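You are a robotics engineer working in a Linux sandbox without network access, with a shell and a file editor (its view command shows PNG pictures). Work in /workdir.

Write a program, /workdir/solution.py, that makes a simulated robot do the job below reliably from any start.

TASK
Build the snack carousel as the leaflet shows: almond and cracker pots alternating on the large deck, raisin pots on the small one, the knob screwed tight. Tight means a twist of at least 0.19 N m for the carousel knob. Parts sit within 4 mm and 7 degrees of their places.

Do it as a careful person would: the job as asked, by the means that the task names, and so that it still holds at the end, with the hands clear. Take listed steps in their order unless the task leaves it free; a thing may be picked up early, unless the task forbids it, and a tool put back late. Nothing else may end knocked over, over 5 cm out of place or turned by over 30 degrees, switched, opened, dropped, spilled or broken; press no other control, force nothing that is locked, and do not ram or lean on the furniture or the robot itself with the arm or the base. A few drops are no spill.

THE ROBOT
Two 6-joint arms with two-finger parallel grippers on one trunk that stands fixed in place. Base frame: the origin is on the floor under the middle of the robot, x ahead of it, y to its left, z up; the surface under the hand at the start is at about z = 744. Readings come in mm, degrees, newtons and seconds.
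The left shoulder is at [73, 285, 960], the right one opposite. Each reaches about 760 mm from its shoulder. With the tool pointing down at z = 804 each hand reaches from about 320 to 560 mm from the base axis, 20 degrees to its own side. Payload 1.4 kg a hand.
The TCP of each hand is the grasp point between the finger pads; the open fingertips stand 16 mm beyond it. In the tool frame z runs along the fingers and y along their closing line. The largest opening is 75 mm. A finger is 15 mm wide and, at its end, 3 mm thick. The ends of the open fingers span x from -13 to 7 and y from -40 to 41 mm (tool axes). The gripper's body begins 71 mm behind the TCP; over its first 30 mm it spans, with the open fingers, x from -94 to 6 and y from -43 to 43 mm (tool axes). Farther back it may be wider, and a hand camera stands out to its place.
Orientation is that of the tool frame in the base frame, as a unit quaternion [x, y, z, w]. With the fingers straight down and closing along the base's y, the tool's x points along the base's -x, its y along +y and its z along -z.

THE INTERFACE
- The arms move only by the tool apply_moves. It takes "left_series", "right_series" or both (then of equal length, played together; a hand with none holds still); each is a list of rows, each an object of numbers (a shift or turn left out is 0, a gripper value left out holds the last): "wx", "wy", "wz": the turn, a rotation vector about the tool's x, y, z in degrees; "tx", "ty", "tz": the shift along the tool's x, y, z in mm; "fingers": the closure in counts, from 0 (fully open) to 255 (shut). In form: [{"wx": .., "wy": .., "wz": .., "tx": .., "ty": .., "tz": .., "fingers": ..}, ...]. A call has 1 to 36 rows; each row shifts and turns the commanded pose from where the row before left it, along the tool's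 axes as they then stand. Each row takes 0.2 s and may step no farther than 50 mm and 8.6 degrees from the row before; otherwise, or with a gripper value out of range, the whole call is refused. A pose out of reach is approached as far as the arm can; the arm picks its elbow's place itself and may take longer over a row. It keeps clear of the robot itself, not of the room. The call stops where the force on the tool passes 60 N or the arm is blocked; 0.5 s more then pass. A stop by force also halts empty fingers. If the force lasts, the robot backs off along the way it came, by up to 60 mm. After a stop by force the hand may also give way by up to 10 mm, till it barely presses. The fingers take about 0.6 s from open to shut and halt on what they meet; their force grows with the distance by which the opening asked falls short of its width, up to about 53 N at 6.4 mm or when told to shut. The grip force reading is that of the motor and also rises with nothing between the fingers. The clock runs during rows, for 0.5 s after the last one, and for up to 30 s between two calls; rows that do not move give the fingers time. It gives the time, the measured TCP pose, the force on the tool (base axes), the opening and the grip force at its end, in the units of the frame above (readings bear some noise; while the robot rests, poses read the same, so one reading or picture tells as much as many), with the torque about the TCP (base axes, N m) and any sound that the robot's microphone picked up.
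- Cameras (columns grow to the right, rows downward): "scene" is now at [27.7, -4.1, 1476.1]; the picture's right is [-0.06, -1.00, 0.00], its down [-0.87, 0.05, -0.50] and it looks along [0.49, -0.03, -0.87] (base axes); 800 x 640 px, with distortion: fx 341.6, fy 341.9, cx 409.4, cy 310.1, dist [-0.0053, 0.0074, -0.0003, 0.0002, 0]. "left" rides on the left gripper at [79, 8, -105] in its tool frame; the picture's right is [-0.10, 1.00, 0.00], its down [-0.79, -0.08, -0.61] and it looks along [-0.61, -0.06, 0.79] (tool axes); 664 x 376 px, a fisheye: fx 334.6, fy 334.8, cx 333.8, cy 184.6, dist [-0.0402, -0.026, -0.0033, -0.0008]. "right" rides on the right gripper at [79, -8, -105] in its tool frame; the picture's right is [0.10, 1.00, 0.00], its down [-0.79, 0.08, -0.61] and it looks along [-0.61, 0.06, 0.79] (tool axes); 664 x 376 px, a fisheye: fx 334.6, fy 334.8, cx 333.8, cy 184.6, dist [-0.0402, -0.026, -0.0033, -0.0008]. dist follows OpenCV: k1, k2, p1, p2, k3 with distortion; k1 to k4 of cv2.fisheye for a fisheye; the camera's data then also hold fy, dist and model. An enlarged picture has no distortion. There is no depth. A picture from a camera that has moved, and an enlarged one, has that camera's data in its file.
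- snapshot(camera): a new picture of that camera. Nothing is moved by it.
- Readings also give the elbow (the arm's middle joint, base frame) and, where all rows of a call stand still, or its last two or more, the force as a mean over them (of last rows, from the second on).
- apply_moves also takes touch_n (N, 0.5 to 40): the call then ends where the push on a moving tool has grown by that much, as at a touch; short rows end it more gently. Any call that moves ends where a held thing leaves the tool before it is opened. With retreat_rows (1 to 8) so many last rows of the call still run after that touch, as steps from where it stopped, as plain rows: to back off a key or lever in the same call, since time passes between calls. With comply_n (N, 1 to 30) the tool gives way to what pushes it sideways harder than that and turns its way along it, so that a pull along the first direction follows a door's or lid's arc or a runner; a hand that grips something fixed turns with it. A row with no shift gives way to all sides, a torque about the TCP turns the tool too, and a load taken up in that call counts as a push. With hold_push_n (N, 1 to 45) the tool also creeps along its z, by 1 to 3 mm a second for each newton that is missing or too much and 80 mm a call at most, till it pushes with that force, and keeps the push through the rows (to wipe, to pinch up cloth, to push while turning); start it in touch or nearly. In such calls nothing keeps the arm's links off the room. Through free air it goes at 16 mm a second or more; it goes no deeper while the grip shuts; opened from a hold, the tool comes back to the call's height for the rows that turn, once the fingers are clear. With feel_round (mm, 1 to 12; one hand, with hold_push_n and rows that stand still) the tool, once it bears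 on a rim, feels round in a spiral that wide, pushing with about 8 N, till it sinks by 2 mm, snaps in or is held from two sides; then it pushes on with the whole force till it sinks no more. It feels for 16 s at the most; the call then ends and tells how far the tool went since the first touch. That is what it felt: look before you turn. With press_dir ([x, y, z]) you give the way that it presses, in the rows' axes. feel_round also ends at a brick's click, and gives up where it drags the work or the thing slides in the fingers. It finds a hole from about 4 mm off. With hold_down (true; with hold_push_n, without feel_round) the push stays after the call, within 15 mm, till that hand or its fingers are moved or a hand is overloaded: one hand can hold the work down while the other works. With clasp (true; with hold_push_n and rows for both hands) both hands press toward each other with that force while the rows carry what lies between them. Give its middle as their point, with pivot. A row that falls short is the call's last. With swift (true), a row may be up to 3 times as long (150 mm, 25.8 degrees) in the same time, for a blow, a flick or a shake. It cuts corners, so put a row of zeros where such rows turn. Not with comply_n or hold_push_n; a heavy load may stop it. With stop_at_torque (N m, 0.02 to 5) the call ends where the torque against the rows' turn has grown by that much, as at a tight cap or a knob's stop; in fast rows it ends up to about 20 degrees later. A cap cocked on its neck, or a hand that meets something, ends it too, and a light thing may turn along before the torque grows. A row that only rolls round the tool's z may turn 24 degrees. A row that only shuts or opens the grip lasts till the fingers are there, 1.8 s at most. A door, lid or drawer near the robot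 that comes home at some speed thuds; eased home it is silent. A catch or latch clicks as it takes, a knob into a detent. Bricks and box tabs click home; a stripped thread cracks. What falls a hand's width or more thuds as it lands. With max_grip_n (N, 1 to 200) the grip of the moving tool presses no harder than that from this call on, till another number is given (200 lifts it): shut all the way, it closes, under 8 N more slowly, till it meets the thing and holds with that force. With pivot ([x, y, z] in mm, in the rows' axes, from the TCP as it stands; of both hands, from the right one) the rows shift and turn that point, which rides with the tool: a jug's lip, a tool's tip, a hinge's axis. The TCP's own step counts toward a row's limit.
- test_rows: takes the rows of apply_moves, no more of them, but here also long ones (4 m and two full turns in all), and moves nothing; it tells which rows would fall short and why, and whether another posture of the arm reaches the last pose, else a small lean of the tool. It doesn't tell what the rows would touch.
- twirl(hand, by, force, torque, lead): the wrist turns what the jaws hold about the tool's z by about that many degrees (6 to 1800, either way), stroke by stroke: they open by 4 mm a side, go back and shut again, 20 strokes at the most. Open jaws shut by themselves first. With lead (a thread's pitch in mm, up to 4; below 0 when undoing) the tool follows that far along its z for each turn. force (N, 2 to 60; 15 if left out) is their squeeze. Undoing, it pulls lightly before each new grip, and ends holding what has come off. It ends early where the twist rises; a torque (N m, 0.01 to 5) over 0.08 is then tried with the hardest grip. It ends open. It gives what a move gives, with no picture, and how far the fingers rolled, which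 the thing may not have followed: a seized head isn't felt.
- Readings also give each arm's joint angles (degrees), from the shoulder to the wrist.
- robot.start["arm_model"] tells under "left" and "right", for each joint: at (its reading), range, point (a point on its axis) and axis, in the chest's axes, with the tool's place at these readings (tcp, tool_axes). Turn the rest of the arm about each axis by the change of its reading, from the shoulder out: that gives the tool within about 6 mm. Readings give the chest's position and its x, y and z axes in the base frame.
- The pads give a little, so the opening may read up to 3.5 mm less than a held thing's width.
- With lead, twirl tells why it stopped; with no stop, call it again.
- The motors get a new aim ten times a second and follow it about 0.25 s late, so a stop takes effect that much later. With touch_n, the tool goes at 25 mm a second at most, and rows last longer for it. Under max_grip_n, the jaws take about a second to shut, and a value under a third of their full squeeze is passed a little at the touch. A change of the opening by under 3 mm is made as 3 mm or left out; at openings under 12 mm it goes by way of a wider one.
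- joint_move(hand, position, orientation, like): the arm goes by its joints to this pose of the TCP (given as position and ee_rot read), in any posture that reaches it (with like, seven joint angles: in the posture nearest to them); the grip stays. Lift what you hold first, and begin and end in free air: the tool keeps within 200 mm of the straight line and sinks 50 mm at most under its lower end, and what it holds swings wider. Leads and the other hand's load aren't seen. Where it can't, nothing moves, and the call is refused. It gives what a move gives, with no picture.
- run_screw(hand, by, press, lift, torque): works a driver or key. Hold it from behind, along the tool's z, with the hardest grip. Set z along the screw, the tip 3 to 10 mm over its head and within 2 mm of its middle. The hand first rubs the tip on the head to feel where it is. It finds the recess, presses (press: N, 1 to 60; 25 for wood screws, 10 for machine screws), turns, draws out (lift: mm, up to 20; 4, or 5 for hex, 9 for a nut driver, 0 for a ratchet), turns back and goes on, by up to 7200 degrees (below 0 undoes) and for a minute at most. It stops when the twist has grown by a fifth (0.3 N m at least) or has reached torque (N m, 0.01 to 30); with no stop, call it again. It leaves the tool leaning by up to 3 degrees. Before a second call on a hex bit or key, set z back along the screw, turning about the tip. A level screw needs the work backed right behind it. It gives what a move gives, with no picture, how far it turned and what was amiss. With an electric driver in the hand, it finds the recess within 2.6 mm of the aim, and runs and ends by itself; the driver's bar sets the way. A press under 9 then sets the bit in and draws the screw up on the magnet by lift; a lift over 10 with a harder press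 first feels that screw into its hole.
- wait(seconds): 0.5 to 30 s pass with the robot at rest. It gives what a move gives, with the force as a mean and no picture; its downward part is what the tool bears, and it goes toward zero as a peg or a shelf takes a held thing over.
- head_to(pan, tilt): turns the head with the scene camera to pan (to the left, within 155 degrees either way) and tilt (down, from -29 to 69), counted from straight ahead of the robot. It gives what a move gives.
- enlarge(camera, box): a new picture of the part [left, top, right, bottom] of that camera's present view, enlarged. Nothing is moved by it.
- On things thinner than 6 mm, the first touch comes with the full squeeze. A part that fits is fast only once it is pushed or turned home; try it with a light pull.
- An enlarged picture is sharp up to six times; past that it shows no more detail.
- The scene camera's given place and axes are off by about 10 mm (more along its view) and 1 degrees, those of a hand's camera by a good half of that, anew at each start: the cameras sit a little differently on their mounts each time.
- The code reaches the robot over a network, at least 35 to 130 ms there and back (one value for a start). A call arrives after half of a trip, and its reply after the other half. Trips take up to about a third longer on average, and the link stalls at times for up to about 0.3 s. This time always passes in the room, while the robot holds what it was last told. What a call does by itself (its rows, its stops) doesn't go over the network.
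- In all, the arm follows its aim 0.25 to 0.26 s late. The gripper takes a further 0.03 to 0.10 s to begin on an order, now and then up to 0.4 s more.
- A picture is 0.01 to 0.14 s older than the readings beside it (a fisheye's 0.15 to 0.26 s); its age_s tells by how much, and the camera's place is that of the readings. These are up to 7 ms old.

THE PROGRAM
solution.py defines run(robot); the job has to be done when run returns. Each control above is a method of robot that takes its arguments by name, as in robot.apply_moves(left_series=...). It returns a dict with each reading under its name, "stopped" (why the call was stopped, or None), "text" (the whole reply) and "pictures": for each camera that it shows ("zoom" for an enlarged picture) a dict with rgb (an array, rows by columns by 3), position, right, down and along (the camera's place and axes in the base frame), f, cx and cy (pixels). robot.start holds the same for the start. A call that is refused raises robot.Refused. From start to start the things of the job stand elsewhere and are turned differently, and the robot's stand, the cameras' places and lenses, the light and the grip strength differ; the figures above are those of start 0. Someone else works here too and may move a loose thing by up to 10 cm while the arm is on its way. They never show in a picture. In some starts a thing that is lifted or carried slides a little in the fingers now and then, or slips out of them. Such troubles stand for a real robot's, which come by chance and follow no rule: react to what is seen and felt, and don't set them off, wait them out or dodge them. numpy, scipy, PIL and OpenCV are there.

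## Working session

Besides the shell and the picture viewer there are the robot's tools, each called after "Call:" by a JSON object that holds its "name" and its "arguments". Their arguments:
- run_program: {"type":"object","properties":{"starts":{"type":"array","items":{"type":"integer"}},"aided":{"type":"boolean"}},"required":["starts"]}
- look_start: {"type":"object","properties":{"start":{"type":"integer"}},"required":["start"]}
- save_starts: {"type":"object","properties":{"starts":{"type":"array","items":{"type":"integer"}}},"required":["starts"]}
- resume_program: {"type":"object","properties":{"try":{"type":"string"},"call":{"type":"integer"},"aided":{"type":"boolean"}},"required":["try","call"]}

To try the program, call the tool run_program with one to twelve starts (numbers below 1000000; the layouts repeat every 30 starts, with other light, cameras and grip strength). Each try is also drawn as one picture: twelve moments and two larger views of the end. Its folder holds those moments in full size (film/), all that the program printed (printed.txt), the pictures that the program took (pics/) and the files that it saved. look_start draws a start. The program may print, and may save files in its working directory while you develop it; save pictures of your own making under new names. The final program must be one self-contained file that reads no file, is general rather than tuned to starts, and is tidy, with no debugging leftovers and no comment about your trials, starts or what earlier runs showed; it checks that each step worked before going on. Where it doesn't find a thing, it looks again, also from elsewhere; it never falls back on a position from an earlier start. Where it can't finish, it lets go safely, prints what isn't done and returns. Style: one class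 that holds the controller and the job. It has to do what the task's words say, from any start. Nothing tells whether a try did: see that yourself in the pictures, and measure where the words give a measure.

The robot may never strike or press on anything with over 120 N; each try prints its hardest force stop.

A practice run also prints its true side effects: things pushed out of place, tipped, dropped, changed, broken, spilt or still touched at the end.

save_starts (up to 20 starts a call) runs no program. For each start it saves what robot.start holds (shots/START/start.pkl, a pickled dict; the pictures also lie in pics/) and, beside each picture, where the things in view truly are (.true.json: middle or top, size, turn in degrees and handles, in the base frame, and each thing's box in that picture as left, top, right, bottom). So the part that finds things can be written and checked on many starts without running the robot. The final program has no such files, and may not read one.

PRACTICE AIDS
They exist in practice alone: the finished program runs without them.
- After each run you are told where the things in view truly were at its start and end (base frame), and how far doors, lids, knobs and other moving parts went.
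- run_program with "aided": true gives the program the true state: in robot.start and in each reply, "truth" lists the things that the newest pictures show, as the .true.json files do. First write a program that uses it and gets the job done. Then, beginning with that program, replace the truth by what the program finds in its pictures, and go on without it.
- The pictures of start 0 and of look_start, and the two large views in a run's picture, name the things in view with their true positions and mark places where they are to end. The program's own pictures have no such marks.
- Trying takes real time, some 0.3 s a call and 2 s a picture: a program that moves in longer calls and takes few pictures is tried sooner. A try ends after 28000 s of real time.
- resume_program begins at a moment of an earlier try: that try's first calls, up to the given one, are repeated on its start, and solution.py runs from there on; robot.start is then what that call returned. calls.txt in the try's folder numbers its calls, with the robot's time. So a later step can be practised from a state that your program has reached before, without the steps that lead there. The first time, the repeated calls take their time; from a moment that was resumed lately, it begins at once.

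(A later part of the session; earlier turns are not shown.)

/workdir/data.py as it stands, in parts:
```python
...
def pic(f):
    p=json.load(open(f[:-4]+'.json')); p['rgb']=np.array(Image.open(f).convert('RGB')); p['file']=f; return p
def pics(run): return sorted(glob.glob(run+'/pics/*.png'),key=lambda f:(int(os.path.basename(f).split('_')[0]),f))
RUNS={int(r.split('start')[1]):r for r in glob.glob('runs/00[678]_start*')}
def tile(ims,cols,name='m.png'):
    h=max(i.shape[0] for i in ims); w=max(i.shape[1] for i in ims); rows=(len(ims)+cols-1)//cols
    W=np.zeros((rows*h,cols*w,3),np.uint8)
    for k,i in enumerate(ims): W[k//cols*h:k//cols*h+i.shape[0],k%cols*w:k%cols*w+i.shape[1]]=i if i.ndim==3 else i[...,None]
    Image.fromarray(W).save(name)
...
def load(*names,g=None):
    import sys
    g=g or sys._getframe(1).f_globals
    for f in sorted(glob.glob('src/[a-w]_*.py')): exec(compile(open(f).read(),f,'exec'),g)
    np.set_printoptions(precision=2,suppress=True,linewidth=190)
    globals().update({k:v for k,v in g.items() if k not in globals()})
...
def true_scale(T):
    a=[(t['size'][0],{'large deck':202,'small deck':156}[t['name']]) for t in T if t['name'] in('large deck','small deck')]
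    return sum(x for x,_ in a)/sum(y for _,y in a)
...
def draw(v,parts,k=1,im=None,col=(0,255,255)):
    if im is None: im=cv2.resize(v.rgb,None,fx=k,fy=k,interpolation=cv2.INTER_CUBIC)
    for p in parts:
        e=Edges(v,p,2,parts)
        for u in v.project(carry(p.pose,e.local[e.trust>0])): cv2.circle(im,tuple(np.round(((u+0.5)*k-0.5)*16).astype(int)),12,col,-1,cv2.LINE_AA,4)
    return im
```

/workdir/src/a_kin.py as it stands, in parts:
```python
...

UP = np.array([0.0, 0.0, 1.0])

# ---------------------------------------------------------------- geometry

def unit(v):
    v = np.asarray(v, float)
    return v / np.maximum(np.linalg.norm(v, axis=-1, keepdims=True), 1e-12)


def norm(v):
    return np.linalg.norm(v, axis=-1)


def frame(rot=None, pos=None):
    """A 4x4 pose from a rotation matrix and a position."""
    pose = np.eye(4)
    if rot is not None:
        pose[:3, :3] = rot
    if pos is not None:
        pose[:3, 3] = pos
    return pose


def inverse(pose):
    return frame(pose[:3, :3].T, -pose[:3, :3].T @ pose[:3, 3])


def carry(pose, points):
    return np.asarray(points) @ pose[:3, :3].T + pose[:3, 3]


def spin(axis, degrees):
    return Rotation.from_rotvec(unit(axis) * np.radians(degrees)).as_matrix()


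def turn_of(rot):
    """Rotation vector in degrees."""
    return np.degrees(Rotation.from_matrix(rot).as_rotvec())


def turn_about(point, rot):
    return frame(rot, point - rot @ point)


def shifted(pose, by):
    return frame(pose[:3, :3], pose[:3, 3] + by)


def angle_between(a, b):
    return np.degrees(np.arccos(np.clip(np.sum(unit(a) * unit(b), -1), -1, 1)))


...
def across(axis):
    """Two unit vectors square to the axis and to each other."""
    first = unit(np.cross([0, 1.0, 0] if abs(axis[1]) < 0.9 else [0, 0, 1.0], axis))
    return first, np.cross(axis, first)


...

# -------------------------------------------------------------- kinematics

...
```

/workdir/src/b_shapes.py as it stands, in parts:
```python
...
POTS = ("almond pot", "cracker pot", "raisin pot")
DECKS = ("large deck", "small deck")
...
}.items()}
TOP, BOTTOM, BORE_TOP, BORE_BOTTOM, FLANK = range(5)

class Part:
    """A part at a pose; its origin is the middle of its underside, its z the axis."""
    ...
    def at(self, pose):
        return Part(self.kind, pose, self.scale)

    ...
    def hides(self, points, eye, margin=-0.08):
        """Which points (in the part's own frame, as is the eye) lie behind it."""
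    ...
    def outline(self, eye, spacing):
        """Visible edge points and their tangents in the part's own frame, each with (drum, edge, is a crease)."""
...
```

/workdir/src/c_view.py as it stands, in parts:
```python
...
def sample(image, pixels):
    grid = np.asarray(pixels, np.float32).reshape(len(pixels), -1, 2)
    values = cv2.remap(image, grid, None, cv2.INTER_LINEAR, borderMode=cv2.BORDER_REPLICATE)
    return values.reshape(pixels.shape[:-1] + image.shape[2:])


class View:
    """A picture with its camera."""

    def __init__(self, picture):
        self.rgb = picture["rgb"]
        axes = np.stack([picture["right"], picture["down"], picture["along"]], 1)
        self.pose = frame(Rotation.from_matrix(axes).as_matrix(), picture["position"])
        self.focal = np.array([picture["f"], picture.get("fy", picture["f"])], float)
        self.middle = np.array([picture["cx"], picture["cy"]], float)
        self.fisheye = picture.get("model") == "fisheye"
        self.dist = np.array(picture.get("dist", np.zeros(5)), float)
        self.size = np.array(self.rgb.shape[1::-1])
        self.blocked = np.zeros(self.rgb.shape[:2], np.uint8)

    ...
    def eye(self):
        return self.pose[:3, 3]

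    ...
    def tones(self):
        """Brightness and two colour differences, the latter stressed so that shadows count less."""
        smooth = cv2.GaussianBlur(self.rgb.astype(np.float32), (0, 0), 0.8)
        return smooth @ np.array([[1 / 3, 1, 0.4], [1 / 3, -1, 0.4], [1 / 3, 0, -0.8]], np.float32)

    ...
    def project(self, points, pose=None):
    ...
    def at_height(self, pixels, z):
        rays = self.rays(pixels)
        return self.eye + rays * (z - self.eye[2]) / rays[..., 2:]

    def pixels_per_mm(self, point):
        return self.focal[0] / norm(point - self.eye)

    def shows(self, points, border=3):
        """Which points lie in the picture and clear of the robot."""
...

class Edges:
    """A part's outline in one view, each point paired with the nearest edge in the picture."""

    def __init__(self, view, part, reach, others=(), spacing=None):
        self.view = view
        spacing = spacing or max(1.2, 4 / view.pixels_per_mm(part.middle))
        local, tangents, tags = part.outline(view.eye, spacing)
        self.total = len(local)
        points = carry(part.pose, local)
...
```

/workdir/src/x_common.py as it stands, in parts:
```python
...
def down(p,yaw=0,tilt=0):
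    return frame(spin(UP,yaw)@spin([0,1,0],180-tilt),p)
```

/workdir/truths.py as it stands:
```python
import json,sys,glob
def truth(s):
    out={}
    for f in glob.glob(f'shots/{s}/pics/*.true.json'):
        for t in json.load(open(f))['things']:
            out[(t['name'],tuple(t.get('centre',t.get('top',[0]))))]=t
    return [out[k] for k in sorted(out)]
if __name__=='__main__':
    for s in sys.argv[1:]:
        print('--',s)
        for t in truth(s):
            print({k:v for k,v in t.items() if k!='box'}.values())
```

View /workdir/m.png

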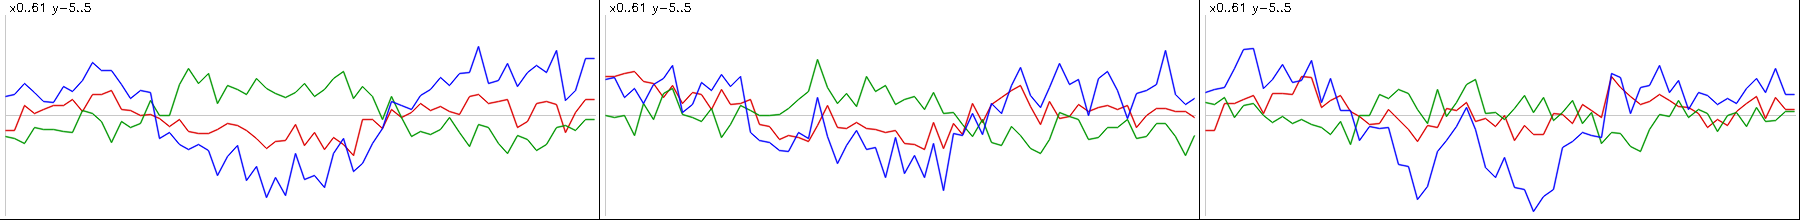

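```bash
cd /workdir
python3 - <<'E'
s=open('src/a_kin.py').read()
s=s[:s.index('# -------------------------------------------------------------- kinematics')]
s=s.replace('''def frame(rot=None, pos=None):
    """A 4x4 pose from a rotation matrix and a position."""
    pose = np.eye(4)
    if rot is not None:
        pose[:3, :3] = rot
    if pos is not None:
        pose[:3, 3] = pos
    return pose
''','''def frame(rot=np.eye(3), pos=np.zeros(3)):
    """4x4 poses from rotation matrices and positions."""
    pose = np.zeros(np.broadcast_shapes(np.shape(rot)[:-2], np.shape(pos)[:-1]) + (4, 4))
    pose[..., :3, :3], pose[..., :3, 3], pose[..., 3, 3] = rot, pos, 1
    return pose
''').replace('''    return np.asarray(points) @ pose[:3, :3].T + pose[:3, 3]
''','''    """Points taken through a pose, or through each of many poses."""
    return np.asarray(points) @ np.swapaxes(pose[..., :3, :3], -1, -2) + (
        pose[:3, 3] if pose.ndim == 2 else pose[..., None, :3, 3])


def rotation(turn):
    """Rotation matrices from rotation vectors in degrees."""
    return Rotation.from_rotvec(np.radians(turn).reshape(-1, 3)).as_matrix().reshape(np.shape(turn) + (3,))
''').replace('''    return Rotation.from_rotvec(unit(axis) * np.radians(degrees)).as_matrix()
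''','''    return rotation(unit(axis) * np.asarray(degrees, float)[..., None])
''').replace('''    return frame(pose[:3, :3], pose[:3, 3] + by)
''','''    return frame(pose[..., :3, :3], pose[..., :3, 3] + by)


def nudge(about, values):
    """The motion that turns about a point by a rotation vector (degrees) and then shifts."""
    return shifted(turn_about(about, rotation(values[3:6])), values[:3])


def difference(pose, other):
    """Shift and turn that lead from the other pose to this one."""
    return np.concatenate([pose[..., :3, 3] - other[:3, 3], turn_of(pose[..., :3, :3] @ other[:3, :3].T)], -1)
''').replace("UP = np.array([0.0, 0.0, 1.0])\n","UP = np.array([0.0, 0.0, 1.0])\nTABLE = 740.0  # The world frame is laid so that the table top has this height; arms and cameras are fitted to it.\n")
s+='''# -------------------------------------------------------------------- arms


class Kinematics:
    """Closed-form kinematics of one arm. Joints: yaw, shoulder, elbow, wrist pitch, wrist yaw, roll."""

    def __init__(self, side, model, chest):
        point, axis = np.array(model["point"]) + chest, np.array(model["axis"])
        self.sign = 1.0 if side == "right" else -1.0
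        self.limits = np.delete(np.array(model["range"]), 2, axis=0)
        self.base = np.append(point[0, :2], point[1, 2])
        self.shoulder = norm(point[1] - self.base)
        self.upper = norm(point[3] - point[1])
        self.fore = norm(point[4] - point[3])
        self.bend = np.radians(model["at"][3] - angle_between(point[3] - point[1], point[4] - point[3]))
        wrist = point[5] + axis[5] * np.dot(point[6] - point[5], axis[5])
        self.link = norm(wrist - point[4])
        self.wrist_in_tool = np.array(model["tool_axes"]) @ (wrist - chest - model["tcp"])

    def solve(self, poses):
        """Joint angles for many poses, and how far the elbow is from being stretched (degrees)."""
        rot, z = poses[:, :3, :3], poses[:, :3, 2]
        wrist = poses[:, :3, 3] + rot @ self.wrist_in_tool
        yaw = np.arctan2(wrist[:, 1] - self.base[1], wrist[:, 0] - self.base[0])
        out = np.stack([np.cos(yaw), np.sin(yaw), 0 * yaw], 1)
        side = np.cross(UP, out)
        sideways = np.sum(z * side, 1)
        link = unit(z - sideways[:, None] * side)
        pitch = np.arctan2(np.sum(link * out, 1), link[:, 2]) % (2 * np.pi)
        knuckle = wrist - self.link * link - self.base
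        ahead, high = np.sum(knuckle * out, 1) - self.shoulder, knuckle[:, 2]
        cosine = (ahead ** 2 + high ** 2 - self.upper ** 2 - self.fore ** 2) / (2 * self.upper * self.fore)
        fold = np.arccos(np.clip(cosine, -1, 1))
        lift = np.arctan2(ahead, high) - np.arctan2(self.fore * np.sin(fold), self.upper + self.fore * np.cos(fold))
        rest_x = np.cross(side, link)
        roll = np.arctan2(np.sum(np.cross(rest_x, rot[:, :, 0]) * z, 1), np.sum(rest_x * rot[:, :, 0], 1))
        joints = np.stack([self.sign * yaw, lift, fold + self.bend, pitch - lift - fold - self.bend,
                           np.pi / 2 - self.sign * np.arcsin(np.clip(sideways, -1, 1)), self.sign * roll], 1)
        return np.degrees(joints), np.degrees(fold) - 300 * np.maximum(cosine - 1, 0)

    def chain(self, joints):
        """Tool poses for many joint angles, and the places of shoulder, elbow, knuckle and wrist."""
        yaw, lift, fold, pitch, swing, roll = np.radians(joints).T[..., None]
        out = np.hstack([np.cos(yaw), self.sign * np.sin(yaw), 0 * yaw])
        side = np.cross(UP, out)

        def ray(angle):
            return np.sin(angle) * out + np.cos(angle) * UP

        link = ray(lift + fold + pitch)
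        steps = [self.shoulder * out, self.upper * ray(lift), self.fore * ray(lift + fold - self.bend), self.link * link]
        places = self.base + np.cumsum(np.stack(steps, 1), 1)
        z = np.sin(swing) * link + self.sign * np.cos(swing) * side
        rest_x = np.cross(side, link)
        x = np.cos(roll) * rest_x + self.sign * np.sin(roll) * np.cross(z, rest_x)
        rot = np.stack([x, np.cross(z, x), z], 2)
        return frame(rot, places[:, 3] - rot @ self.wrist_in_tool), places

    def torques(self, joints, load):
        """What the weight of the links and of a load (kg) puts on the four middle joints, in N m."""
        poses, places = self.chain(joints)
        shoulder, elbow, knuckle, wrist = places.transpose(1, 0, 2)
        x, _, z, tip = poses[:, :3].transpose(2, 0, 1)
        side = unit(np.cross(UP, shoulder - self.base))
        masses = [(1.3, (shoulder + elbow) / 2), (1.0, (elbow + knuckle) / 2), (0.4, 0.3 * knuckle + 0.7 * wrist),
                  (1.1, wrist + 64 * z + 6 * x), (load, tip)]
        levers = np.stack([sum(mass * (place - places[:, i]) for mass, place in masses[i:]) for i in range(4)], 1)
        axes = np.stack([side, side, side, self.sign * unit(np.cross(side, z))], 1)
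        return np.sum(np.cross(levers, -0.00981 * UP) * axes, 2)


class Arm:
    """What one arm reads and was told, with a model of how far it truly is from that.

    The model's values: shift and turn of the arm's base, joint offsets, sag per torque, play of the
    first joint, and shift and turn of the camera on its mount."""

    TYPICAL = np.r_[0, 0, 0, 0, -0.7, 0, np.zeros(6), 0.06, -0.1, 0.97, 1.2, -0.11, np.zeros(6)]
    SPREAD = np.r_[[15] * 3, [0.7] * 3, [1] * 3, [2.5] * 3, 0.1, 0.15, 0.4, 0.5, 0.06, [0.7] * 3, [0.2] * 3]
    WANDER = np.r_[np.zeros(6), [0.04] * 3, [0.08] * 3, np.zeros(11)]

    def __init__(self, side, start):
        self.side = side
        self.kinematics = Kinematics(side, start["arm_model"][side], np.array(start["chest position"]))
        self.errors = self.TYPICAL.copy()
        self.angles, self.slack = None, 0.0
        self.held = None
        self.read(start)
        self.command = self.reading
        self.mount = inverse(self.reading) @ View(start["pictures"][side]).pose

    def read(self, reply):
        self.reading = frame(Rotation.from_quat(reply[self.side + "_ee_rot"]).as_matrix(), reply[self.side + "_position"])
        self.width = reply[self.side + "_width"]
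        self.torque = np.array(reply[self.side + "_wrist_torque"])
        self.force = np.array(reply[self.side + "_ft_force"])
        angles = np.delete(reply[self.side + "_joint angles"], 2)
        # The angles come rounded; the tool's pose gives the finer digits.
        poses = self.kinematics.chain(angles + 0.1 * np.eye(7, 6, -1))[0]
        weights = np.array([1, 1, 1, 0.6, 0.6, 0.6])
        slopes = difference(poses[1:], poses[0]) / 0.1 * weights
        angles += np.linalg.solve(slopes @ slopes.T + 3 * np.eye(6), slopes @ (difference(self.reading, poses[0]) * weights))
        if self.angles is not None:
            self.slack = np.clip(self.slack + (angles[0] - self.angles[0]) / 0.11, -1, 1)
        self.angles = angles

    def adjust(self, change):
        self.errors = self.errors + change

    def deviation(self, joints, errors, slack):
        """How far the true joint angles lie from the read ones."""
        sag = errors[..., 12:16] * self.kinematics.torques(joints, self.held.mass if self.held else 0)
        return errors[..., 6:12] + np.column_stack([errors[..., 16] * slack + 0 * sag[:, 0], sag, 0 * sag[:, 0]])

    def cameras(self, angles, slack, errors):
        """True poses of the hand's camera at these readings, for many values of the model."""
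        joints = angles + errors[:, 6:12]
        tools = self.kinematics.chain(angles + self.deviation(joints, errors, slack))[0]
        bases = shifted(turn_about(self.kinematics.base, rotation(errors[:, 3:6])), errors[:, :3])
        return bases @ tools @ frame(rotation(errors[:, 20:]) @ self.mount[:3, :3], self.mount[:3, 3] + errors[:, 17:20])

    def camera(self, view):
        """The true pose of the camera for a view, and its slopes by the model's values."""
        poses = self.cameras(view.angles, view.slack, self.errors + 0.01 * np.eye(24, 23, -1))
        return poses[0], difference(poses[1:], poses[0]).T / 0.01

    @property
    def base(self):
        return nudge(self.kinematics.base, self.errors[:6])

    @property
    def lens(self):
        """The camera's true pose in the tool frame."""
        return nudge(self.mount[:3, 3], self.errors[17:]) @ self.mount

    @property
    def joints(self):
        return self.angles + self.deviation(self.angles[None] + self.errors[6:12], self.errors, self.slack)[0]

    @property
    def tool(self):
        return self.chain(self.joints[None])[0][0]

    def chain(self, joints):
        poses, places = self.kinematics.chain(joints)
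        return self.base @ poses, carry(self.base, places)

    def solve(self, poses):
        """True joint angles for true tool poses, and the room left to the nearest limit (degrees)."""
        joints, fold = self.kinematics.solve(inverse(self.base) @ poses)
        low, high = self.kinematics.limits.T
        offsets = self.errors[6:12]
        room = np.minimum(joints - low - np.maximum(offsets, 0), high + np.minimum(offsets, 0) - joints).min(1)
        return joints, np.minimum(room - 2, (fold - 22) / 2)

    def commands(self, joints):
        """The poses to ask for so that the arm truly gets these joint angles."""
        return self.kinematics.chain(joints - self.deviation(joints, self.errors, self.slack))[0]


'''
open('src/a_kin.py','w').write(s)
E
python3 - <<'E'
import pickle,numpy as np
d=pickle.load(open('/workdir/shots/0/start.pkl','rb')); print(d['arm_model']['right']['range'],d['arm_model']['left']['range'])
for f in ('fits.pkl','fits2.pkl','fits3.pkl'):
    O=pickle.load(open('/workdir/'+f,'rb'))
    for s,o in O.items():
        if f!='fits.pkl': print(s,round(o['scale'],3),[p[:3,3].round(0) for k,p in o['parts'] if k=='foot'],end='; ')
E
python3 armfit.py 2>&1 | tail -3
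```

```text
[[-148.0, 173.0], [-88.0, 118.0], [0.0, 0.0], [2.0, 175.0], [-88.0, 88.0], [2.0, 178.0], [-118.0, 118.0]] [[-148.0, 173.0], [-88.0, 118.0], [0.0, 0.0], [2.0, 175.0], [-88.0, 88.0], [2.0, 178.0], [-118.0, 118.0]]
12 0.986 [array([454., -28., 743.])]; 13 1.019 [array([518.,  30., 740.])]; 14 0.965 [array([466.,  49., 751.])]; 16 0.995 [array([462.,  25., 744.])]; 18 0.956 [array([458.,  30., 736.])]; 20 1.07 [array([538.,  83., 737.])]; 22 1.052 [array([499.,  49., 739.])]; 23 0.973 [array([482.,  71., 740.])]; 24 0.962 [array([536., -22., 750.])]; 25 0.943 [array([566.,  37., 741.])]; 26 1.008 [array([518., -32., 744.])]; 27 0.942 [array([528., -90., 736.])]; 19 1.067 [array([462., -17., 738.])]; 21 0.966 [array([461., -20., 750.])]; 15 0.943 [array([485., -61., 743.])]; 29 1.022 [array([489.,  70., 745.])];     q,_,J=K.solve(T[None]); q=q[0]; J=J[0]
    ^^^^^
ValueError: not enough values to unpack (expected 3, got 2)
```

```bash
cd /workdir && python3 - <<'E'
s=open('src/b_shapes.py').read()
s=s.replace('''TOP, BOTTOM, BORE_TOP''','''MASSES = {"large deck": 0.22, "small deck": 0.13, "almond pot": 0.07, "cracker pot": 0.07, "raisin pot": 0.04,
          "bearing": 0.08, "knob": 0.04}
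TOP, BOTTOM, BORE_TOP''',1)
s=s.replace('''    @property
    def drums(self):''','''    def adjust(self, change):
        self.pose = nudge(self.middle, change) @ self.pose

    @property
    def mass(self):
        return MASSES.get(self.kind, 0.01) * self.scale ** 3

    @property
    def drums(self):''')
s+='''# -------------------------------------------------------------------- hand
# In the tool frame, with y counted outward from a finger's inner face.

FINGER_OUTLINE = np.array([(-48.2, 2.1, -31.7), (-18.3, 0, 1.3), (-4.5, -0.3, 15.1), (5, 0.1, 16.3), (5.8, 2.6, 16.6),
                           (5.9, 5.6, -4), (5.9, 9, -15), (6.1, 21.7, -45.6)])
# Rows of balls that fill a finger: z, radius, first x, last x, count.
FINGER_ROWS = [(14.5, 1.5, -3.5, 4.5, 3), (9, 2, -8, 4, 3), (2, 2.6, -14, 3.5, 4), (-7, 3.6, -21, 2.5, 4),
               (-18, 5.3, -31, 0.7, 4), (-31, 8, -41, -2, 4), (-46, 11, -56, -5, 4), (-67, 12.5, -78, -6, 5)]
FINGER_BALLS = np.array([(x, r, z, r) for z, r, first, last, count in FINGER_ROWS
                         for x in np.linspace(first, last, count)])
BODY_BALLS = np.array([*((x, y, -82, 11) for x in (-83, -63, -44, -24, -5) for y in (-32, -16, 0, 16, 32)),
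                       (-44, 0, -118, 36), (-78, 0, -105, 18), *((x, 0, -120, 7) for x in range(0, 71, 12)),
                       (86, 0, -113, 16)], float)
LINK_SHARES = np.array([(1 - s, s, 0, 0) for s in (0, 0.25, 0.5, 0.75)] + [(0, 1 - s, s, 0) for s in np.arange(6) / 6]
                       + [(0, 0, 1, 0), (0, 0, 0.5, 0.5), (0, 0, 0, 1)])
LINK_RADII = np.array([55, 45, 45, 45, 60, 55, 50, 45, 42, 42, 45, 48, 48])


def hand_balls(arm, opening):
    """Balls (x, y, z, radius) that fill the hand and its camera."""
    finger = FINGER_BALLS + [0, opening / 2, 0, 0]
    body = BODY_BALLS.copy()
    body[:, 1] += arm.mount[1, 3] * np.clip(body[:, 0] / arm.mount[0, 3], 0, 1)
    return np.vstack([finger, finger * [1, -1, 1, 1], body])


def arm_balls(arm, joints, balls):
    """Middles and radii of balls that fill the arm, led by the given ones that ride on the tool."""
    poses, places = arm.chain(joints)
    return np.concatenate([carry(poses, balls[:, :3]), LINK_SHARES @ places], 1), np.r_[balls[:, 3], LINK_RADII]


def finger_edges(opening):
    """Points along both fingers' outlines, as the hand's camera sees them, and their tangents."""
    points, tangents = [], []
    for a, b in zip(FINGER_OUTLINE, FINGER_OUTLINE[1:]):
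        count = max(2, int(norm(b - a) / 3))
        points += [a + (b - a) * (i + 0.5) / count + [0, opening / 2, 0] for i in range(count)]
        tangents += [unit(b - a)] * count
    points, tangents = np.array(points), np.array(tangents)
    return np.vstack([points, points * [1, -1, 1]]), np.vstack([tangents, tangents * [-1, 1, -1]])


'''
open('src/b_shapes.py','w').write(s)

s=open('src/c_view.py').read()
s=s[:s.index('class Edges:')]
s=s.replace('''    def __init__(self, picture):
        self.rgb = picture["rgb"]
''','''    def __init__(self, picture, carrier=None):
        self.rgb, self.carrier = picture["rgb"], carrier
        if isinstance(carrier, Arm):
            self.angles, self.slack, self.opening = carrier.angles, carrier.slack, carrier.width
''')
s=s.rstrip()+'''

    def block_balls(self, middles, radii):
        ahead = (middles - self.eye) @ self.pose[:3, 2] > 1.2 * radii
        for middle, radius in zip(middles[ahead], radii[ahead]):
            rim = middle + radius * spin(middle - self.eye, np.arange(0, 360, 30)) @ across(unit(middle - self.eye))[0]
            cv2.fillConvexPoly(self.blocked, np.clip(self.project(rim), -9999, 9999).astype(np.int32), 1)

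    def block_fingers(self):
        finger = np.vstack([FINGER_OUTLINE, (8, 25, -58), (-10, 25, -80), (-70, 0, -56)]) + [0, self.opening / 2, 0]
        body = np.array([(8, 62, -56), (8, -62, -56), (8, -62, -90), (8, 62, -90)], float)
        for corners in (finger, finger * [1, -1, 1], body):
            border = np.linspace(corners, np.roll(corners, -1, 0), 6, axis=1).reshape(-1, 3)
            border = [np.round(self.project(border, self.carrier.lens)).astype(np.int32)]
            cv2.fillPoly(self.blocked, border, 1)
            cv2.polylines(self.blocked, border, True, 1, int(5 + self.focal[0] / 200))


class Edges:
    """Points of an outline in one view, each paired with the nearest edge in the picture."""

    def __init__(self, view, points, tangents, trust, reach):
        self.view, self.points, self.trust = view, points, trust
        self.pixels = view.project(points)
        self.flow = (view.project(points[:, None] + 0.1 * np.eye(3)) - self.pixels[:, None]) / 0.1
        along = unit(np.einsum("pi,pij->pj", tangents, self.flow))
        self.normals = along[:, ::-1] * [1, -1]
        self.tolerance = 0.6 * reach
        self.offsets, contrast = self.search(along, reach) if len(points) else np.zeros((2, 0))
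        self.weights = trust * np.clip(contrast / 0.05 - 0.2, 0, 1)

    @classmethod
    def of(cls, view, part, reach, others=(), spacing=4):
        local, tangents, tags = part.outline(view.eye, max(1.2, spacing / view.pixels_per_mm(part.middle)))
        points, trust = carry(part.pose, local), edge_trust(part.kind, tags)
        seen = view.shows(points) & (trust > 0)
        for other in in_front_of(part, others, view.eye) if seen.any() else ():
            back = inverse(other.pose)
            seen &= ~other.hides(carry(back, points), carry(back, view.eye), 0.8)
        edges = cls(view, points[seen], tangents[seen] @ part.pose[:3, :3].T, trust[seen], reach)
        edges.share_in_view = trust[seen].sum() / max(trust.sum(), 1e-9)
        return edges

    def search(self, along, reach):
        steps = np.arange(-np.ceil(reach) - 2, np.ceil(reach) + 2.1, 0.5)
        line = self.pixels[:, None] + steps[:, None] * self.normals[:, None]
        profile = sum(sample(self.view.tones, line + k * along[:, None]) for k in (-1.5, 0, 1.5)) / 3
        slope = norm(profile[:, 3:] - profile[:, :-3]) / 1.5
        steps = (steps[3:] + steps[:-3]) / 2
        contrast = slope / (profile[:, :, 0].mean(1, keepdims=True) + 25)
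        peak = (slope[:, 1:-1] >= slope[:, :-2]) & (slope[:, 1:-1] > slope[:, 2:])
        merit = (contrast / (contrast + 0.08) * np.exp(-0.5 * (steps / reach) ** 2))[:, 1:-1] * peak
        row, best = np.arange(len(line)), merit.argmax(1) + 1
        before, here, after = (slope[row, best + k] for k in (-1, 0, 1))
        fine = np.clip(0.5 * (after - before) / np.maximum(2 * here - before - after, 1e-6), -1, 1)
        return steps[best] + 0.5 * fine, contrast[row, best] * peak.any(1)

    def slopes(self, about):
        """How far each point moves toward its edge as the outline shifts, turns and grows (percent) about a point."""
        push, lever = np.einsum("pij,pj->pi", self.flow, self.normals), self.points - about
        return np.column_stack([push, np.radians(np.cross(lever, push)), np.sum(lever * push, 1) / 100])

    def equations(self, slopes, step):
        """Normal equations for the step onto the edges, with outliers held down."""
        misses = (self.offsets - slopes @ step) / self.tolerance
        weighted = slopes.T * self.weights / (1 + misses ** 2) ** 2 / max(self.tolerance, 1) ** 2
        return weighted @ slopes, weighted @ self.offsets

    @property
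    def met(self):
        return np.sum(self.weights * np.exp(-0.5 * (self.offsets / self.tolerance) ** 2))


def support(found):
    """The share of these outlines that lies on an edge."""
    return sum(edges.met for edges in found) / (sum(edges.trust.sum() for edges in found) + 4)


def edge_trust(kind, tags):
    """Glass, bright metal and the creases of plain parts show poor edges."""
    drum, edge, crease = tags.T
    trust = np.where(crease & (edge < BORE_TOP), 0.4, 1.0)
    if kind in POTS:
        trust[drum == 1] *= 0.2
    elif kind == "bearing":
        trust = np.where((edge == BOTTOM) | (edge == FLANK), 0.2, 1.0)
    elif kind == "knob":
        trust[crease == 1] = 0.15
    elif kind in DECKS:
        trust[(drum > 1) & (crease == 1)] = 0
        trust[drum < 2] *= 0.5
    return trust


def in_front_of(part, others, eye):
    others = [other for other in others if other is not part]
    if not others:
        return []
    sights = np.array([thing.middle - eye for thing in (part, *others)])
    spreads = np.degrees([np.hypot(thing.radius, thing.height / 2) for thing in (part, *others)] / norm(sights))
    return [others[i] for i in np.flatnonzero(angle_between(sights[1:], sights[0]) < spreads[1:] + spreads[0])]


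def step_onto(found, about, moved, spread):
    """A shift and turn toward the edges; what has been moved so far is drawn to zero as the spread says."""
    step, prior = np.zeros(6), np.diag(np.maximum(spread, 1e-4) ** -2.0)
    slopes = [edges.slopes(about)[:, :6] for edges in found]
    for _ in range(3):
        terms = [edges.equations(slope, step) for edges, slope in zip(found, slopes)]
        step = np.linalg.solve(prior + sum(term[0] for term in terms), sum(term[1] for term in terms) - prior @ moved)
    return step


def fit_part(part, views, spread, reaches, others=()):
    """A copy of the part moved onto its edges; spread tells how freely it may shift (mm) and turn (degrees)."""
    others = [other for other in others if other is not part]
    part, moved = part.at(part.pose), np.zeros(6)
    for reach in reaches:
        step = step_onto([Edges.of(view, part, reach, others) for view in views], part.middle, moved, spread)
        part.adjust(step)
        moved += step
    return part


def fit_mount(views, mount):
    """The camera's true pose in the tool frame, from the fingers, which alone stay sharp in the mean of many views."""
    mean = copy.copy(views[0])
    mean.tones = np.mean([view.tones for view in views], 0)
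    points, tangents = finger_edges(np.mean([view.opening for view in views]))
    mean.pose = mount
    normals = Edges(mean, points, tangents, np.ones(len(points)), 1).normals
    shifts = np.mgrid[-18:19:2, -18:19:2, -18:19:2].reshape(3, -1).T
    pixels = mean.project(points - shifts[:, None])
    shade = np.log(cv2.GaussianBlur(mean.tones[..., 0], (0, 0), 1.5) + 10)
    mean.pose = shifted(mount, shifts[np.sum(sample(shade, pixels + 3 * normals) - sample(shade, pixels - 3 * normals), 1).argmax()])
    for reach in (6, 4, 3, 2, 2):
        edges = Edges(mean, points, tangents, np.ones(len(points)), reach)
        mean.pose = nudge(mean.eye, -step_onto([edges], mean.eye, difference(mount, mean.pose), [12] * 3 + [1.2] * 3)) @ mean.pose
    return mean.pose, support([edges])


def doubled(normals):
    return np.stack([normals[..., 0] ** 2 - normals[..., 1] ** 2, 2 * normals[..., 0] * normals[..., 1]], -1)


'''
open('src/c_view.py','w').write(s)
s=open('src/a_kin.py').read(); open('src/a_kin.py','w').write('import copy\n'+s)
s=open('data.py').read()
s=s.replace("e=Edges(v,p,2,parts)\n        for u in v.project(carry(p.pose,e.local[e.trust>0]))","e=Edges.of(v,p,2,parts)\n        for u in e.pixels")
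s+='''
def replay(s):
    """arms and views of a recorded survey run"""
    F=pics(RUNS[s]); L=pickle.load(open(RUNS[s]+'/log.pkl','rb')); st=dict(L[0][2]); st['pictures']={c:pic(RUNS[s]+f'/pics/000_{c}.png') for c in('left','right')}
    A={h:Arm(h,st) for h in('left','right')}; V=[]; i=3
    for n,k,r in L[1:]:
        for h in A:
            if h+'_position' in r: A[h].read(r)
        if r['pictures']:
            v=View(pic(F[i]),A.get(k['camera'])); v.name=k['camera']; V.append(v); i+=1
    return A,V
'''
open('data.py','w').write(s)
E
cat > t.py <<'E'
from data import *; load()
G=[]
for s in (12,13,14,16,18,20,22,23,24,25,26,27,19,21,15,29):
    A,V=replay(s)
    for h in A:
        U=[v for v in V if v.name==h and v.fisheye][:6]; Z=[v for v in V if v.name==h and not v.fisheye]
        m,sup=fit_mount(U,A[h].mount); u=copy.copy(U[0]); u.tones=np.mean([v.tones for v in U],0)
        G.append([s,h,A[h].mount,m,[u]+(Z[-3:] if len(Z)>3 else []),sup])
    del V
print(np.array([g[-1] for g in G]))
M0=FINGER_OUTLINE.copy(); n=len(G); ms=np.ones(M0.shape)*1.5
for it in range(8):
    N=6*n+M0.size; H=np.zeros((N,N)); b=np.zeros(N); R=[]
    cnt=[max(2,int(norm(q-p)/3)) for p,q in zip(FINGER_OUTLINE,FINGER_OUTLINE[1:])]
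    Wt=np.array([np.eye(len(M0))[j]*(1-(i+.5)/c)+np.eye(len(M0))[j+1]*(i+.5)/c for j,c in enumerate(cnt) for i in range(c)]); Wt=np.vstack([Wt,Wt]); sg=np.ones((len(Wt),3)); sg[len(Wt)//2:,1]=-1
    for i,(s,h,m0,m,V,_) in enumerate(G):
        for v in V:
            v.pose=m; P,T=finger_edges(v.opening); u=v.project(P); e=Edges(v,P,T,np.all((u>6)&(u<v.size-7),1)*(1 if v.fisheye else .3),2 if v.fisheye else 3); S=e.slopes(v.eye)
            J=np.zeros((len(P),N)); J[:,6*i:6*i+6]=-S[:,:6]; J[:,6*n:]=(Wt[:,:,None]*(S[:,:3]*sg)[:,None]).reshape(len(P),-1)
            a,c=e.equations(J,np.zeros(N)); H+=16*a; b+=16*c
            if v.fisheye: R.append(e.offsets)
        pr=np.array([5,5,5,.4,.4,.4])**-2.; H[6*i:6*i+6,6*i:6*i+6]+=np.diag(pr); b[6*i:6*i+6]-=pr*difference(m,m0)
    H[6*n:,6*n:]+=np.diag(ms.ravel()**-2.); b[6*n:]-=(FINGER_OUTLINE-M0).ravel()*ms.ravel()**-2.
    x=np.linalg.solve(H,b); FINGER_OUTLINE+=x[6*n:].reshape(-1,3)
    for i,g in enumerate(G): g[3]=nudge(g[3][:3,3],x[6*i:6*i+6])@g[3]
    print(np.median(np.abs(np.concatenate(R))),end=' ')
print(FINGER_OUTLINE.round(2).tolist()); X=np.array([difference(g[3],g[2]) for g in G]); print(X.mean(0),X.std(0))
D=np.array([difference(fit_mount(g[4][:1],g[2])[0],g[3]) for g in G]); print(D.std(0),np.abs(D).max(0))
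E
time python3 t.py
```

```text
[0.94 0.94 0.93 0.93 0.94 0.94 0.94 0.94 0.94 0.93 0.92 0.93 0.93 0.93 0.93 0.94 0.94 0.94 0.93 0.94 0.94 0.94 0.94 0.94 0.94 0.93 0.94 0.94 0.93 0.94 0.94 0.94]
0.11496885865926743 0.10780953615903854 0.11232659965753555 0.11513391137123108 0.11597327142953873 0.11715084314346313 0.11519408971071243 0.11733270436525345 [[-48.38, 2.1, -31.54], [-17.89, 0.02, 2.01], [-4.98, -0.07, 16.03], [5.13, -0.0, 16.16], [5.77, 2.6, 16.57], [5.65, 7.06, -7.94], [5.99, 7.59, -11.67], [6.0, 21.76, -45.57]]
[ 0.14  0.63 -0.36 -0.23 -0.   -0.12] [5.04 3.62 4.61 0.41 0.36 0.3 ]
[0.04 0.21 0.12 0.03 0.04 0.06] [0.12 0.65 0.36 0.1  0.11 0.18]
real	0m11.084s
user	0m10.433s
sys	0m0.776s
```

```bash
cd /workdir && python3 - <<'E'
s=open('src/b_shapes.py').read()
a=s.index('FINGER_OUTLINE = '); b=s.index('# Rows of balls')
s=s[:a]+'''FINGER_OUTLINE = np.array([(-48.4, 2.1, -31.55), (-17.9, 0, 2), (-5, -0.07, 16.03), (5.13, 0, 16.16), (5.77, 2.6, 16.57),
                           (5.65, 7.06, -7.94), (6, 7.6, -11.67), (6, 21.76, -45.57)])
'''+s[b:]
open('src/b_shapes.py','w').write(s)
E
cat > src/d_estimate.py <<'E'
# ---------------------------------------------------------------- estimate


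class Head:
    """The scene camera's true pose."""

    SPREAD = np.array([15, 15, 25, 1.2, 1.2, 1.2])

    def __init__(self, pose):
        self.pose = pose

    def adjust(self, change):
        self.pose = nudge(self.pose[:3, 3], change) @ self.pose

    def camera(self, view):
        return self.pose, np.eye(6)


class Estimate:
    """One Kalman filter over the parts' size (percent), the cameras, the arms' errors and the parts' poses."""

    # No picture tells a part's shift, turn and size better than this, for the shapes are not exact.
    SHAPE_NOISE = np.diag(np.array([0.12, 0.12, 0.12, 0.15, 0.15, 0.15, 0.25]) ** 2)

    def __init__(self, scale):
        self.scale = scale
        self.owners, self.covariance = [], np.zeros((0, 0))
        self.enter(self, [4])

    def slots(self, thing):
        return [i for i, owner in enumerate(self.owners) if owner is thing]

    def forget(self, thing):
        keep = [i for i, owner in enumerate(self.owners) if owner is not thing]
        self.owners, self.covariance = [self.owners[i] for i in keep], self.covariance[np.ix_(keep, keep)]

    def enter(self, thing, spread):
        self.forget(thing)
        self.owners += [thing] * len(spread)
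        self.covariance = np.pad(self.covariance, (0, len(spread)))
        self.loosen([thing], spread)

    def loosen(self, things, spread):
        """Allows that these things have moved, all alike, by about so much."""
        slots = sum((self.slots(thing) for thing in things), [])
        self.covariance[np.ix_(slots, slots)] += np.tile(np.diag(np.square(spread)), (len(things),) * 2)

    def adjust(self, change):
        growth = np.exp(change[0] / 100)
        self.scale *= growth
        for part in {owner for owner in self.owners if isinstance(owner, Part)}:
            part.pose, part.scale = shifted(part.pose, (part.pose[2, 3] - TABLE) * (growth - 1) * UP), self.scale

    def apply(self, change, view):
        for thing in dict.fromkeys(self.owners):
            thing.adjust(change[self.slots(thing)])
        view.pose, view.slopes = view.carrier.camera(view)

    def link(self, view, part):
        """How the part seems to shift, turn and grow in the view as the filter's values change."""
        link = np.zeros((7, len(self.owners)))
        link[:6, self.slots(part)] = np.eye(6)
        link[[2, 6], self.slots(self)] = (part.middle[2] - TABLE) / 100, 1
        link[:6, self.slots(view.carrier)] = -view.slopes
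        link[:3, self.slots(view.carrier)] -= np.radians(np.cross(view.slopes[3:].T, part.middle - view.eye)).T
        return link

    def best_guess(self, view, parts, hiding):
        """Of many changes that the filter finds likely, the one that puts the outlines on edges best."""
        found = [(part, Edges.of(view, part, 1, hiding, 7)) for part in parts]
        flows = []
        for part, edges in found:
            link, lever = self.link(view, part), edges.points - part.middle
            moves = link[:3].T + np.radians(np.cross(link[3:6].T, lever[:, None])) + link[6:].T * lever[:, None] / 100
            flows.append(moves @ edges.flow)
        sure = np.flatnonzero(np.concatenate([edges.trust for _, edges in found]) > 0.45)
        sure = sure[::len(sure) // 300 + 1]
        if len(sure) < 20:
            return np.zeros(len(self.owners))
        pixels = np.vstack([edges.pixels for _, edges in found])[sure]
        wanted = doubled(np.vstack([edges.normals for _, edges in found])[sure])
        variances, axes = np.linalg.eigh(self.covariance)
        root = axes * np.sqrt(np.maximum(variances, 0))
        mixes, sizes, modes = np.linalg.svd(root.T @ np.hstack(np.concatenate(flows)[sure]), full_matrices=False)
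        modes, swings = (sizes[:8, None] * modes[:8]).reshape(8, -1, 2), sizes[:8] / np.sqrt(len(sure)) + 1e-6
        random = np.random.default_rng(0)
        guesses = 1.3 * random.normal(size=(int(np.clip(60 * np.prod(np.hypot(1, swings / 2.5)), 200, 30000)), 8))
        for blur in (4, 2.5, 1.5):
            grain = cv2.GaussianBlur(view.grain * (view.blocked == 0)[..., None], (0, 0), blur)
            scores = np.concatenate([np.einsum("gpk,pk->g", sample(grain, pixels + np.tensordot(some, modes, 1)), wanted)
                                     for some in np.array_split(guesses, 10)])
            best = guesses[np.argsort(0.001 * np.sum(guesses ** 2, 1) - scores / len(sure))[:40]]
            guesses = (best + np.minimum(0.5 * blur / swings, 0.6) * random.normal(size=(60, *best.shape))).reshape(-1, 8)
        return root @ mixes[:, :8] @ best[0]

    def observe(self, view, parts, hiding, reaches=(4, 2, 2), search=False, least=0.45):
        """Corrects the filter by what the view shows of these parts, unless they fit badly. Tells whether it did."""
        change = np.zeros(len(self.owners))
        self.apply(change, view)
        parts = [part for part in parts if Edges.of(view, part, 1, hiding).trust.sum() > 8]
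        if not parts:
            return False
        if search:
            change = self.best_guess(view, parts, hiding)
            self.apply(change, view)
        for reach in reaches:
            found = [Edges.of(view, part, reach, hiding) for part in parts]
            sightings = [(edges, edges.slopes(part.middle), self.link(view, part))
                         for part, edges in zip(parts, found) if support([edges]) > 0.6 * least]
            step = 0 * change
            for _ in range(3):
                information, pull = 0 * self.covariance, 0 * change
                for edges, slopes, link in sightings:
                    weight, draw = edges.equations(slopes, link @ step)
                    eased = link.T @ np.linalg.inv(np.eye(7) + weight @ self.SHAPE_NOISE)
                    information += eased @ weight @ link
                    pull += eased @ draw
                covariance = np.linalg.solve(np.eye(len(change)) + self.covariance @ information, self.covariance)
                step = covariance @ (information @ change + pull) - change
            self.apply(step, view)
            change += step
        if support(found) < least:
            self.apply(-change, view)
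            return False
        self.covariance = (covariance + covariance.T) / 2
        return True


E
cat > t.py <<'E'
from data import *; load(); import time,sys
O={**pickle.load(open('fits2.pkl','rb')),**pickle.load(open('fits3.pkl','rb'))}
for s in map(int,sys.argv[1:]):
    o=O[s]; A,V=replay(s); t0=time.time(); Tr=[Part(k,p,o['scale']) for k,p in o['parts']]; zt=Tr[-1].pose[2,3]
    S=V[1:5]; head=Head(S[0].pose); Ct=o['views'][0][2]; sc=o['scale']*(S[0].eye[2]-TABLE)/(Ct[2,3]-zt); P=[]
    for p in Tr:
        z=TABLE+(9*sc if p.pose[2,3]-zt>4 else 0); P.append(Part(p.kind,frame(spin(UP,np.degrees(np.arctan2(p.pose[1,0],p.pose[0,0]))),S[0].at_height(S[0].project(p.pose[:3,3],Ct),z)),sc))
    E=Estimate(sc); U={h:[v for v in V if v.name==h and v.fisheye] for h in A}
    for h in A: A[h].mount=fit_mount(U[h][:6],A[h].mount)[0]
    for h in A:
        for v in U[h]: v.block_fingers()
    for rep in range(2):
        E.enter(E,[4]); E.enter(head,Head.SPREAD)
        for p in P: E.enter(p,[40,40,0.1,0,0,5*(p.kind in DECKS)])
        for h in A: E.enter(A[h],Arm.SPREAD)
        ok=''
        for v in S: v.carrier=head; ok+='-+'[E.observe(v,P,P,(6,4,2,2))]
        for h in('right','left'):
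            ok+=' '
            for v in U[h][:6]: E.loosen([A[h]],Arm.WANDER); ok+='-+'[E.observe(v,P,P,(5,3,2,2),True)]
        print(s,ok,'scale %.3f -> %.3f (%.3f %.3f)'%(sc,E.scale,o['scale'],true_scale(truth(s))),end='  ')
    d=np.array([p.middle-q.middle for p,q in zip(P,Tr)]); print('pos',d.mean(0),d.std(0),'%.1fs'%(time.time()-t0))
    for h in A:
        R=[]
        for v in U[h][6:]:
            E.loosen([A[h]],Arm.WANDER); T0=A[h].camera(v)[0]@inverse(A[h].lens); k=E.observe(v,P,P,search=True); R.append(np.r_[difference(v.pose@inverse(A[h].lens),T0),k])
        if R: print('   ',h,np.sqrt(np.mean(np.square(R),0)),np.abs(R).max(0),'%.3f'%E.scale,'\n      ',A[h].errors)
E
time python3 t.py 19 21 15 29 12 13 14 16 18 20 22 23 24 25 26 27
```

```text
19 +++- ++++++ ++++++ scale 1.050 -> 1.075 (1.067 1.070)  19 ++++ ++++++ ++++++ scale 1.050 -> 1.074 (1.067 1.070)  pos [ -0.72 -10.92   5.07] [3.53 2.49 0.58] 4.1s
    left [0.21 0.49 0.25 0.06 0.06 0.09 1.  ] [0.5  1.72 0.6  0.11 0.13 0.21 1.  ] 1.070 
       [13.45 -2.98 -0.54  0.01 -0.73  0.18 -0.37 -0.51  0.8   1.64 -2.88  1.56  0.07 -0.17  1.02  1.61 -0.13  0.64  0.64 -1.06  0.09  0.03 -0.13]
    right [0.43 0.48 0.52 0.08 0.09 0.12 1.  ] [1.26 1.18 2.37 0.16 0.18 0.28 1.  ] 1.067 
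       [-18.83  -1.27   9.37   0.24  -0.71  -0.14  -0.29  -0.28   1.07  -5.23   0.89  -0.8    0.08  -0.08   0.77   1.39  -0.1    0.45   0.51   0.18   0.07   0.03  -0.1 ]
21 +++- ++++++ ++++++ scale 0.959 -> 0.967 (0.966 0.969)  21 ++-- ++++++ ++--++ scale 0.959 -> 0.965 (0.966 0.969)  pos [ -6.01 -15.86  -7.85] [3.2  3.   0.58] 3.4s
    left [0.47 0.4  0.34 0.07 0.09 0.14 0.97] [1.78 1.41 1.   0.2  0.19 0.39 1.  ] 0.966 
       [  4.51  -3.79 -12.61   0.47  -1.49  -0.39   0.86   0.05  -0.08   2.04  -3.83  -2.64   0.09   0.09   0.89   1.06  -0.15  -0.82   0.48  -0.09   0.15  -0.02  -0.08]
    right [0.39 0.48 0.21 0.08 0.11 0.07 1.  ] [1.52 1.62 0.43 0.29 0.48 0.24 1.  ] 0.968 
       [ 10.28 -12.83 -10.51  -0.19  -1.03  -0.51  -0.93   0.86  -0.69   5.22  -2.56   1.51   0.06  -0.02   0.92   1.41  -0.13   0.9    0.4   -0.23   0.19  -0.04  -0.08]
15 ++++ ++++++ ++++++ scale 0.955 -> 0.947 (0.943 0.947)  15 ++++ ++++++ ++++++ scale 0.955 -> 0.947 (0.943 0.947)  pos [-11.13  -0.06  -1.24] [0.76 1.01 0.6 ] 3.8s
    left [0.41 0.64 0.38 0.11 0.08 0.13 1.  ] [1.2  2.09 0.97 0.3  0.22 0.27 1.  ] 0.952 
       [  6.41   6.97 -10.16  -0.38  -0.14  -0.07   0.2   -0.92   0.86   4.46   0.17   0.72   0.06  -0.28   1.15   1.34  -0.14   0.79   0.65  -0.7    0.08   0.03  -0.1 ]
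    right [0.44 0.3  0.34 0.06 0.1  0.08 1.  ] [1.21 0.59 0.92 0.12 0.28 0.21 1.  ] 0.947 
       [-10.93   2.09   3.25  -0.21  -1.21   0.2    0.23   0.96   0.74  -0.59   1.74   1.47   0.03  -0.07   0.96   1.41  -0.09   1.19   0.55  -0.74   0.07  -0.11  -0.12]
29 ++++ ++++++ ++++++ scale 1.041 -> 1.025 (1.022 1.025)  29 ++++ ++++++ ++++++ scale 1.041 -> 1.025 (1.022 1.025)  pos [ 9.61 -1.59 -4.15] [1.59 1.19 0.43] 3.3s
    left [0.24 0.32 0.17 0.07 0.06 0.06 1.  ] [0.64 0.73 0.46 0.18 0.14 0.15 1.  ] 1.025 
       [13.36  0.07 -7.07  0.16 -1.69  0.31 -0.52  0.52  0.98  1.29 -1.67  2.36  0.06 -0.1   0.99  1.43 -0.12  0.57  0.56 -0.8  -0.01 -0.02 -0.11]
    right [0.33 0.53 0.17 0.07 0.07 0.09 1.  ] [0.75 1.16 0.48 0.16 0.14 0.27 1.  ] 1.024 
       [19.84 -3.63 -3.61 -0.04 -0.92  0.19  0.31 -0.03  1.33  1.6   0.52  1.71  0.05 -0.1   0.98  1.32 -0.11  1.11  0.25 -1.11  0.07 -0.07 -0.06]
12 ++++ +++++ +++ scale 0.970 -> 1.000 (0.986 1.000)  12 ++++ +++++ +++ scale 0.970 -> 0.999 (0.986 1.000)  pos [ 0.3   1.54 -1.03] [7.67 1.77 0.31] 2.8s
13 ++++ +++++ +++ scale 1.022 -> 1.029 (1.019 1.031)  13 ++++ +++++ +++ scale 1.022 -> 1.031 (1.019 1.031)  pos [-2.27 -7.77  2.43] [2.96 1.9  0.38] 2.8s
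14 ++++ +++++ +++ scale 0.974 -> 0.976 (0.965 0.980)  14 ++++ +++++ +++ scale 0.974 -> 0.976 (0.965 0.980)  pos [ 2.88 -2.88 -9.22] [3.61 1.12 0.31] 2.9s
16 ++++ +++++ +++ scale 0.988 -> 1.008 (0.995 1.008)  16 ++++ +++++ +++ scale 0.988 -> 1.009 (0.995 1.008)  pos [-2.35 11.97 -1.48] [3.83 0.97 0.27] 3.1s
18 ++++ +++++ +++ scale 0.921 -> 0.968 (0.956 0.969)  18 ++++ +++++ +++ scale 0.921 -> 0.969 (0.956 0.969)  pos [10.61  5.33  5.83] [1.44 1.01 0.47] 2.7s
20 ++++ +++++ +++ scale 1.035 -> 1.077 (1.070 1.084)  20 ++++ +++++ +++ scale 1.035 -> 1.080 (1.070 1.084)  pos [9.27 8.66 5.84] [3.98 0.87 0.45] 2.6s
22 +++- +++++ +++ scale 1.047 -> 1.061 (1.052 1.064)  22 +++- +++++ +++ scale 1.047 -> 1.063 (1.052 1.064)  pos [10.91  9.46  3.07] [5.79 1.96 0.42] 3.1s
23 ++++ +++++ +++ scale 0.990 -> 0.989 (0.973 0.986)  23 ++++ +++++ +++ scale 0.990 -> 0.988 (0.973 0.986)  pos [-1.14 -1.61  2.37] [2.66 1.51 0.47] 3.0s
24 +++- +++++ +++ scale 0.978 -> 0.974 (0.962 0.975)  24 ++++ +++++ +++ scale 0.978 -> 0.974 (0.962 0.975)  pos [ 3.95 12.33 -9.55] [5.53 1.39 0.5 ] 2.7s
25 ++++ +++++ +++ scale 0.937 -> 0.954 (0.943 0.955)  25 ++++ +++++ +++ scale 0.937 -> 0.955 (0.943 0.955)  pos [-4.58  8.1   0.85] [3.04 0.98 0.32] 2.8s
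26 ++++ +++++ +++ scale 0.992 -> 1.019 (1.008 1.020)  26 +++- +++++ +++ scale 0.992 -> 1.016 (1.008 1.020)  pos [-2.11 11.01 -1.57] [4.   1.7  0.31] 3.2s
27 ++++ +++++ +++ scale 0.948 -> 0.956 (0.942 0.955)  27 ++++ +++++ +++ scale 0.948 -> 0.957 (0.942 0.955)  pos [ 2.71 -6.26  5.93] [2.22 2.83 0.23] 2.5s
real	1m15.505s
user	2m23.365s
sys	0m0.359s
```

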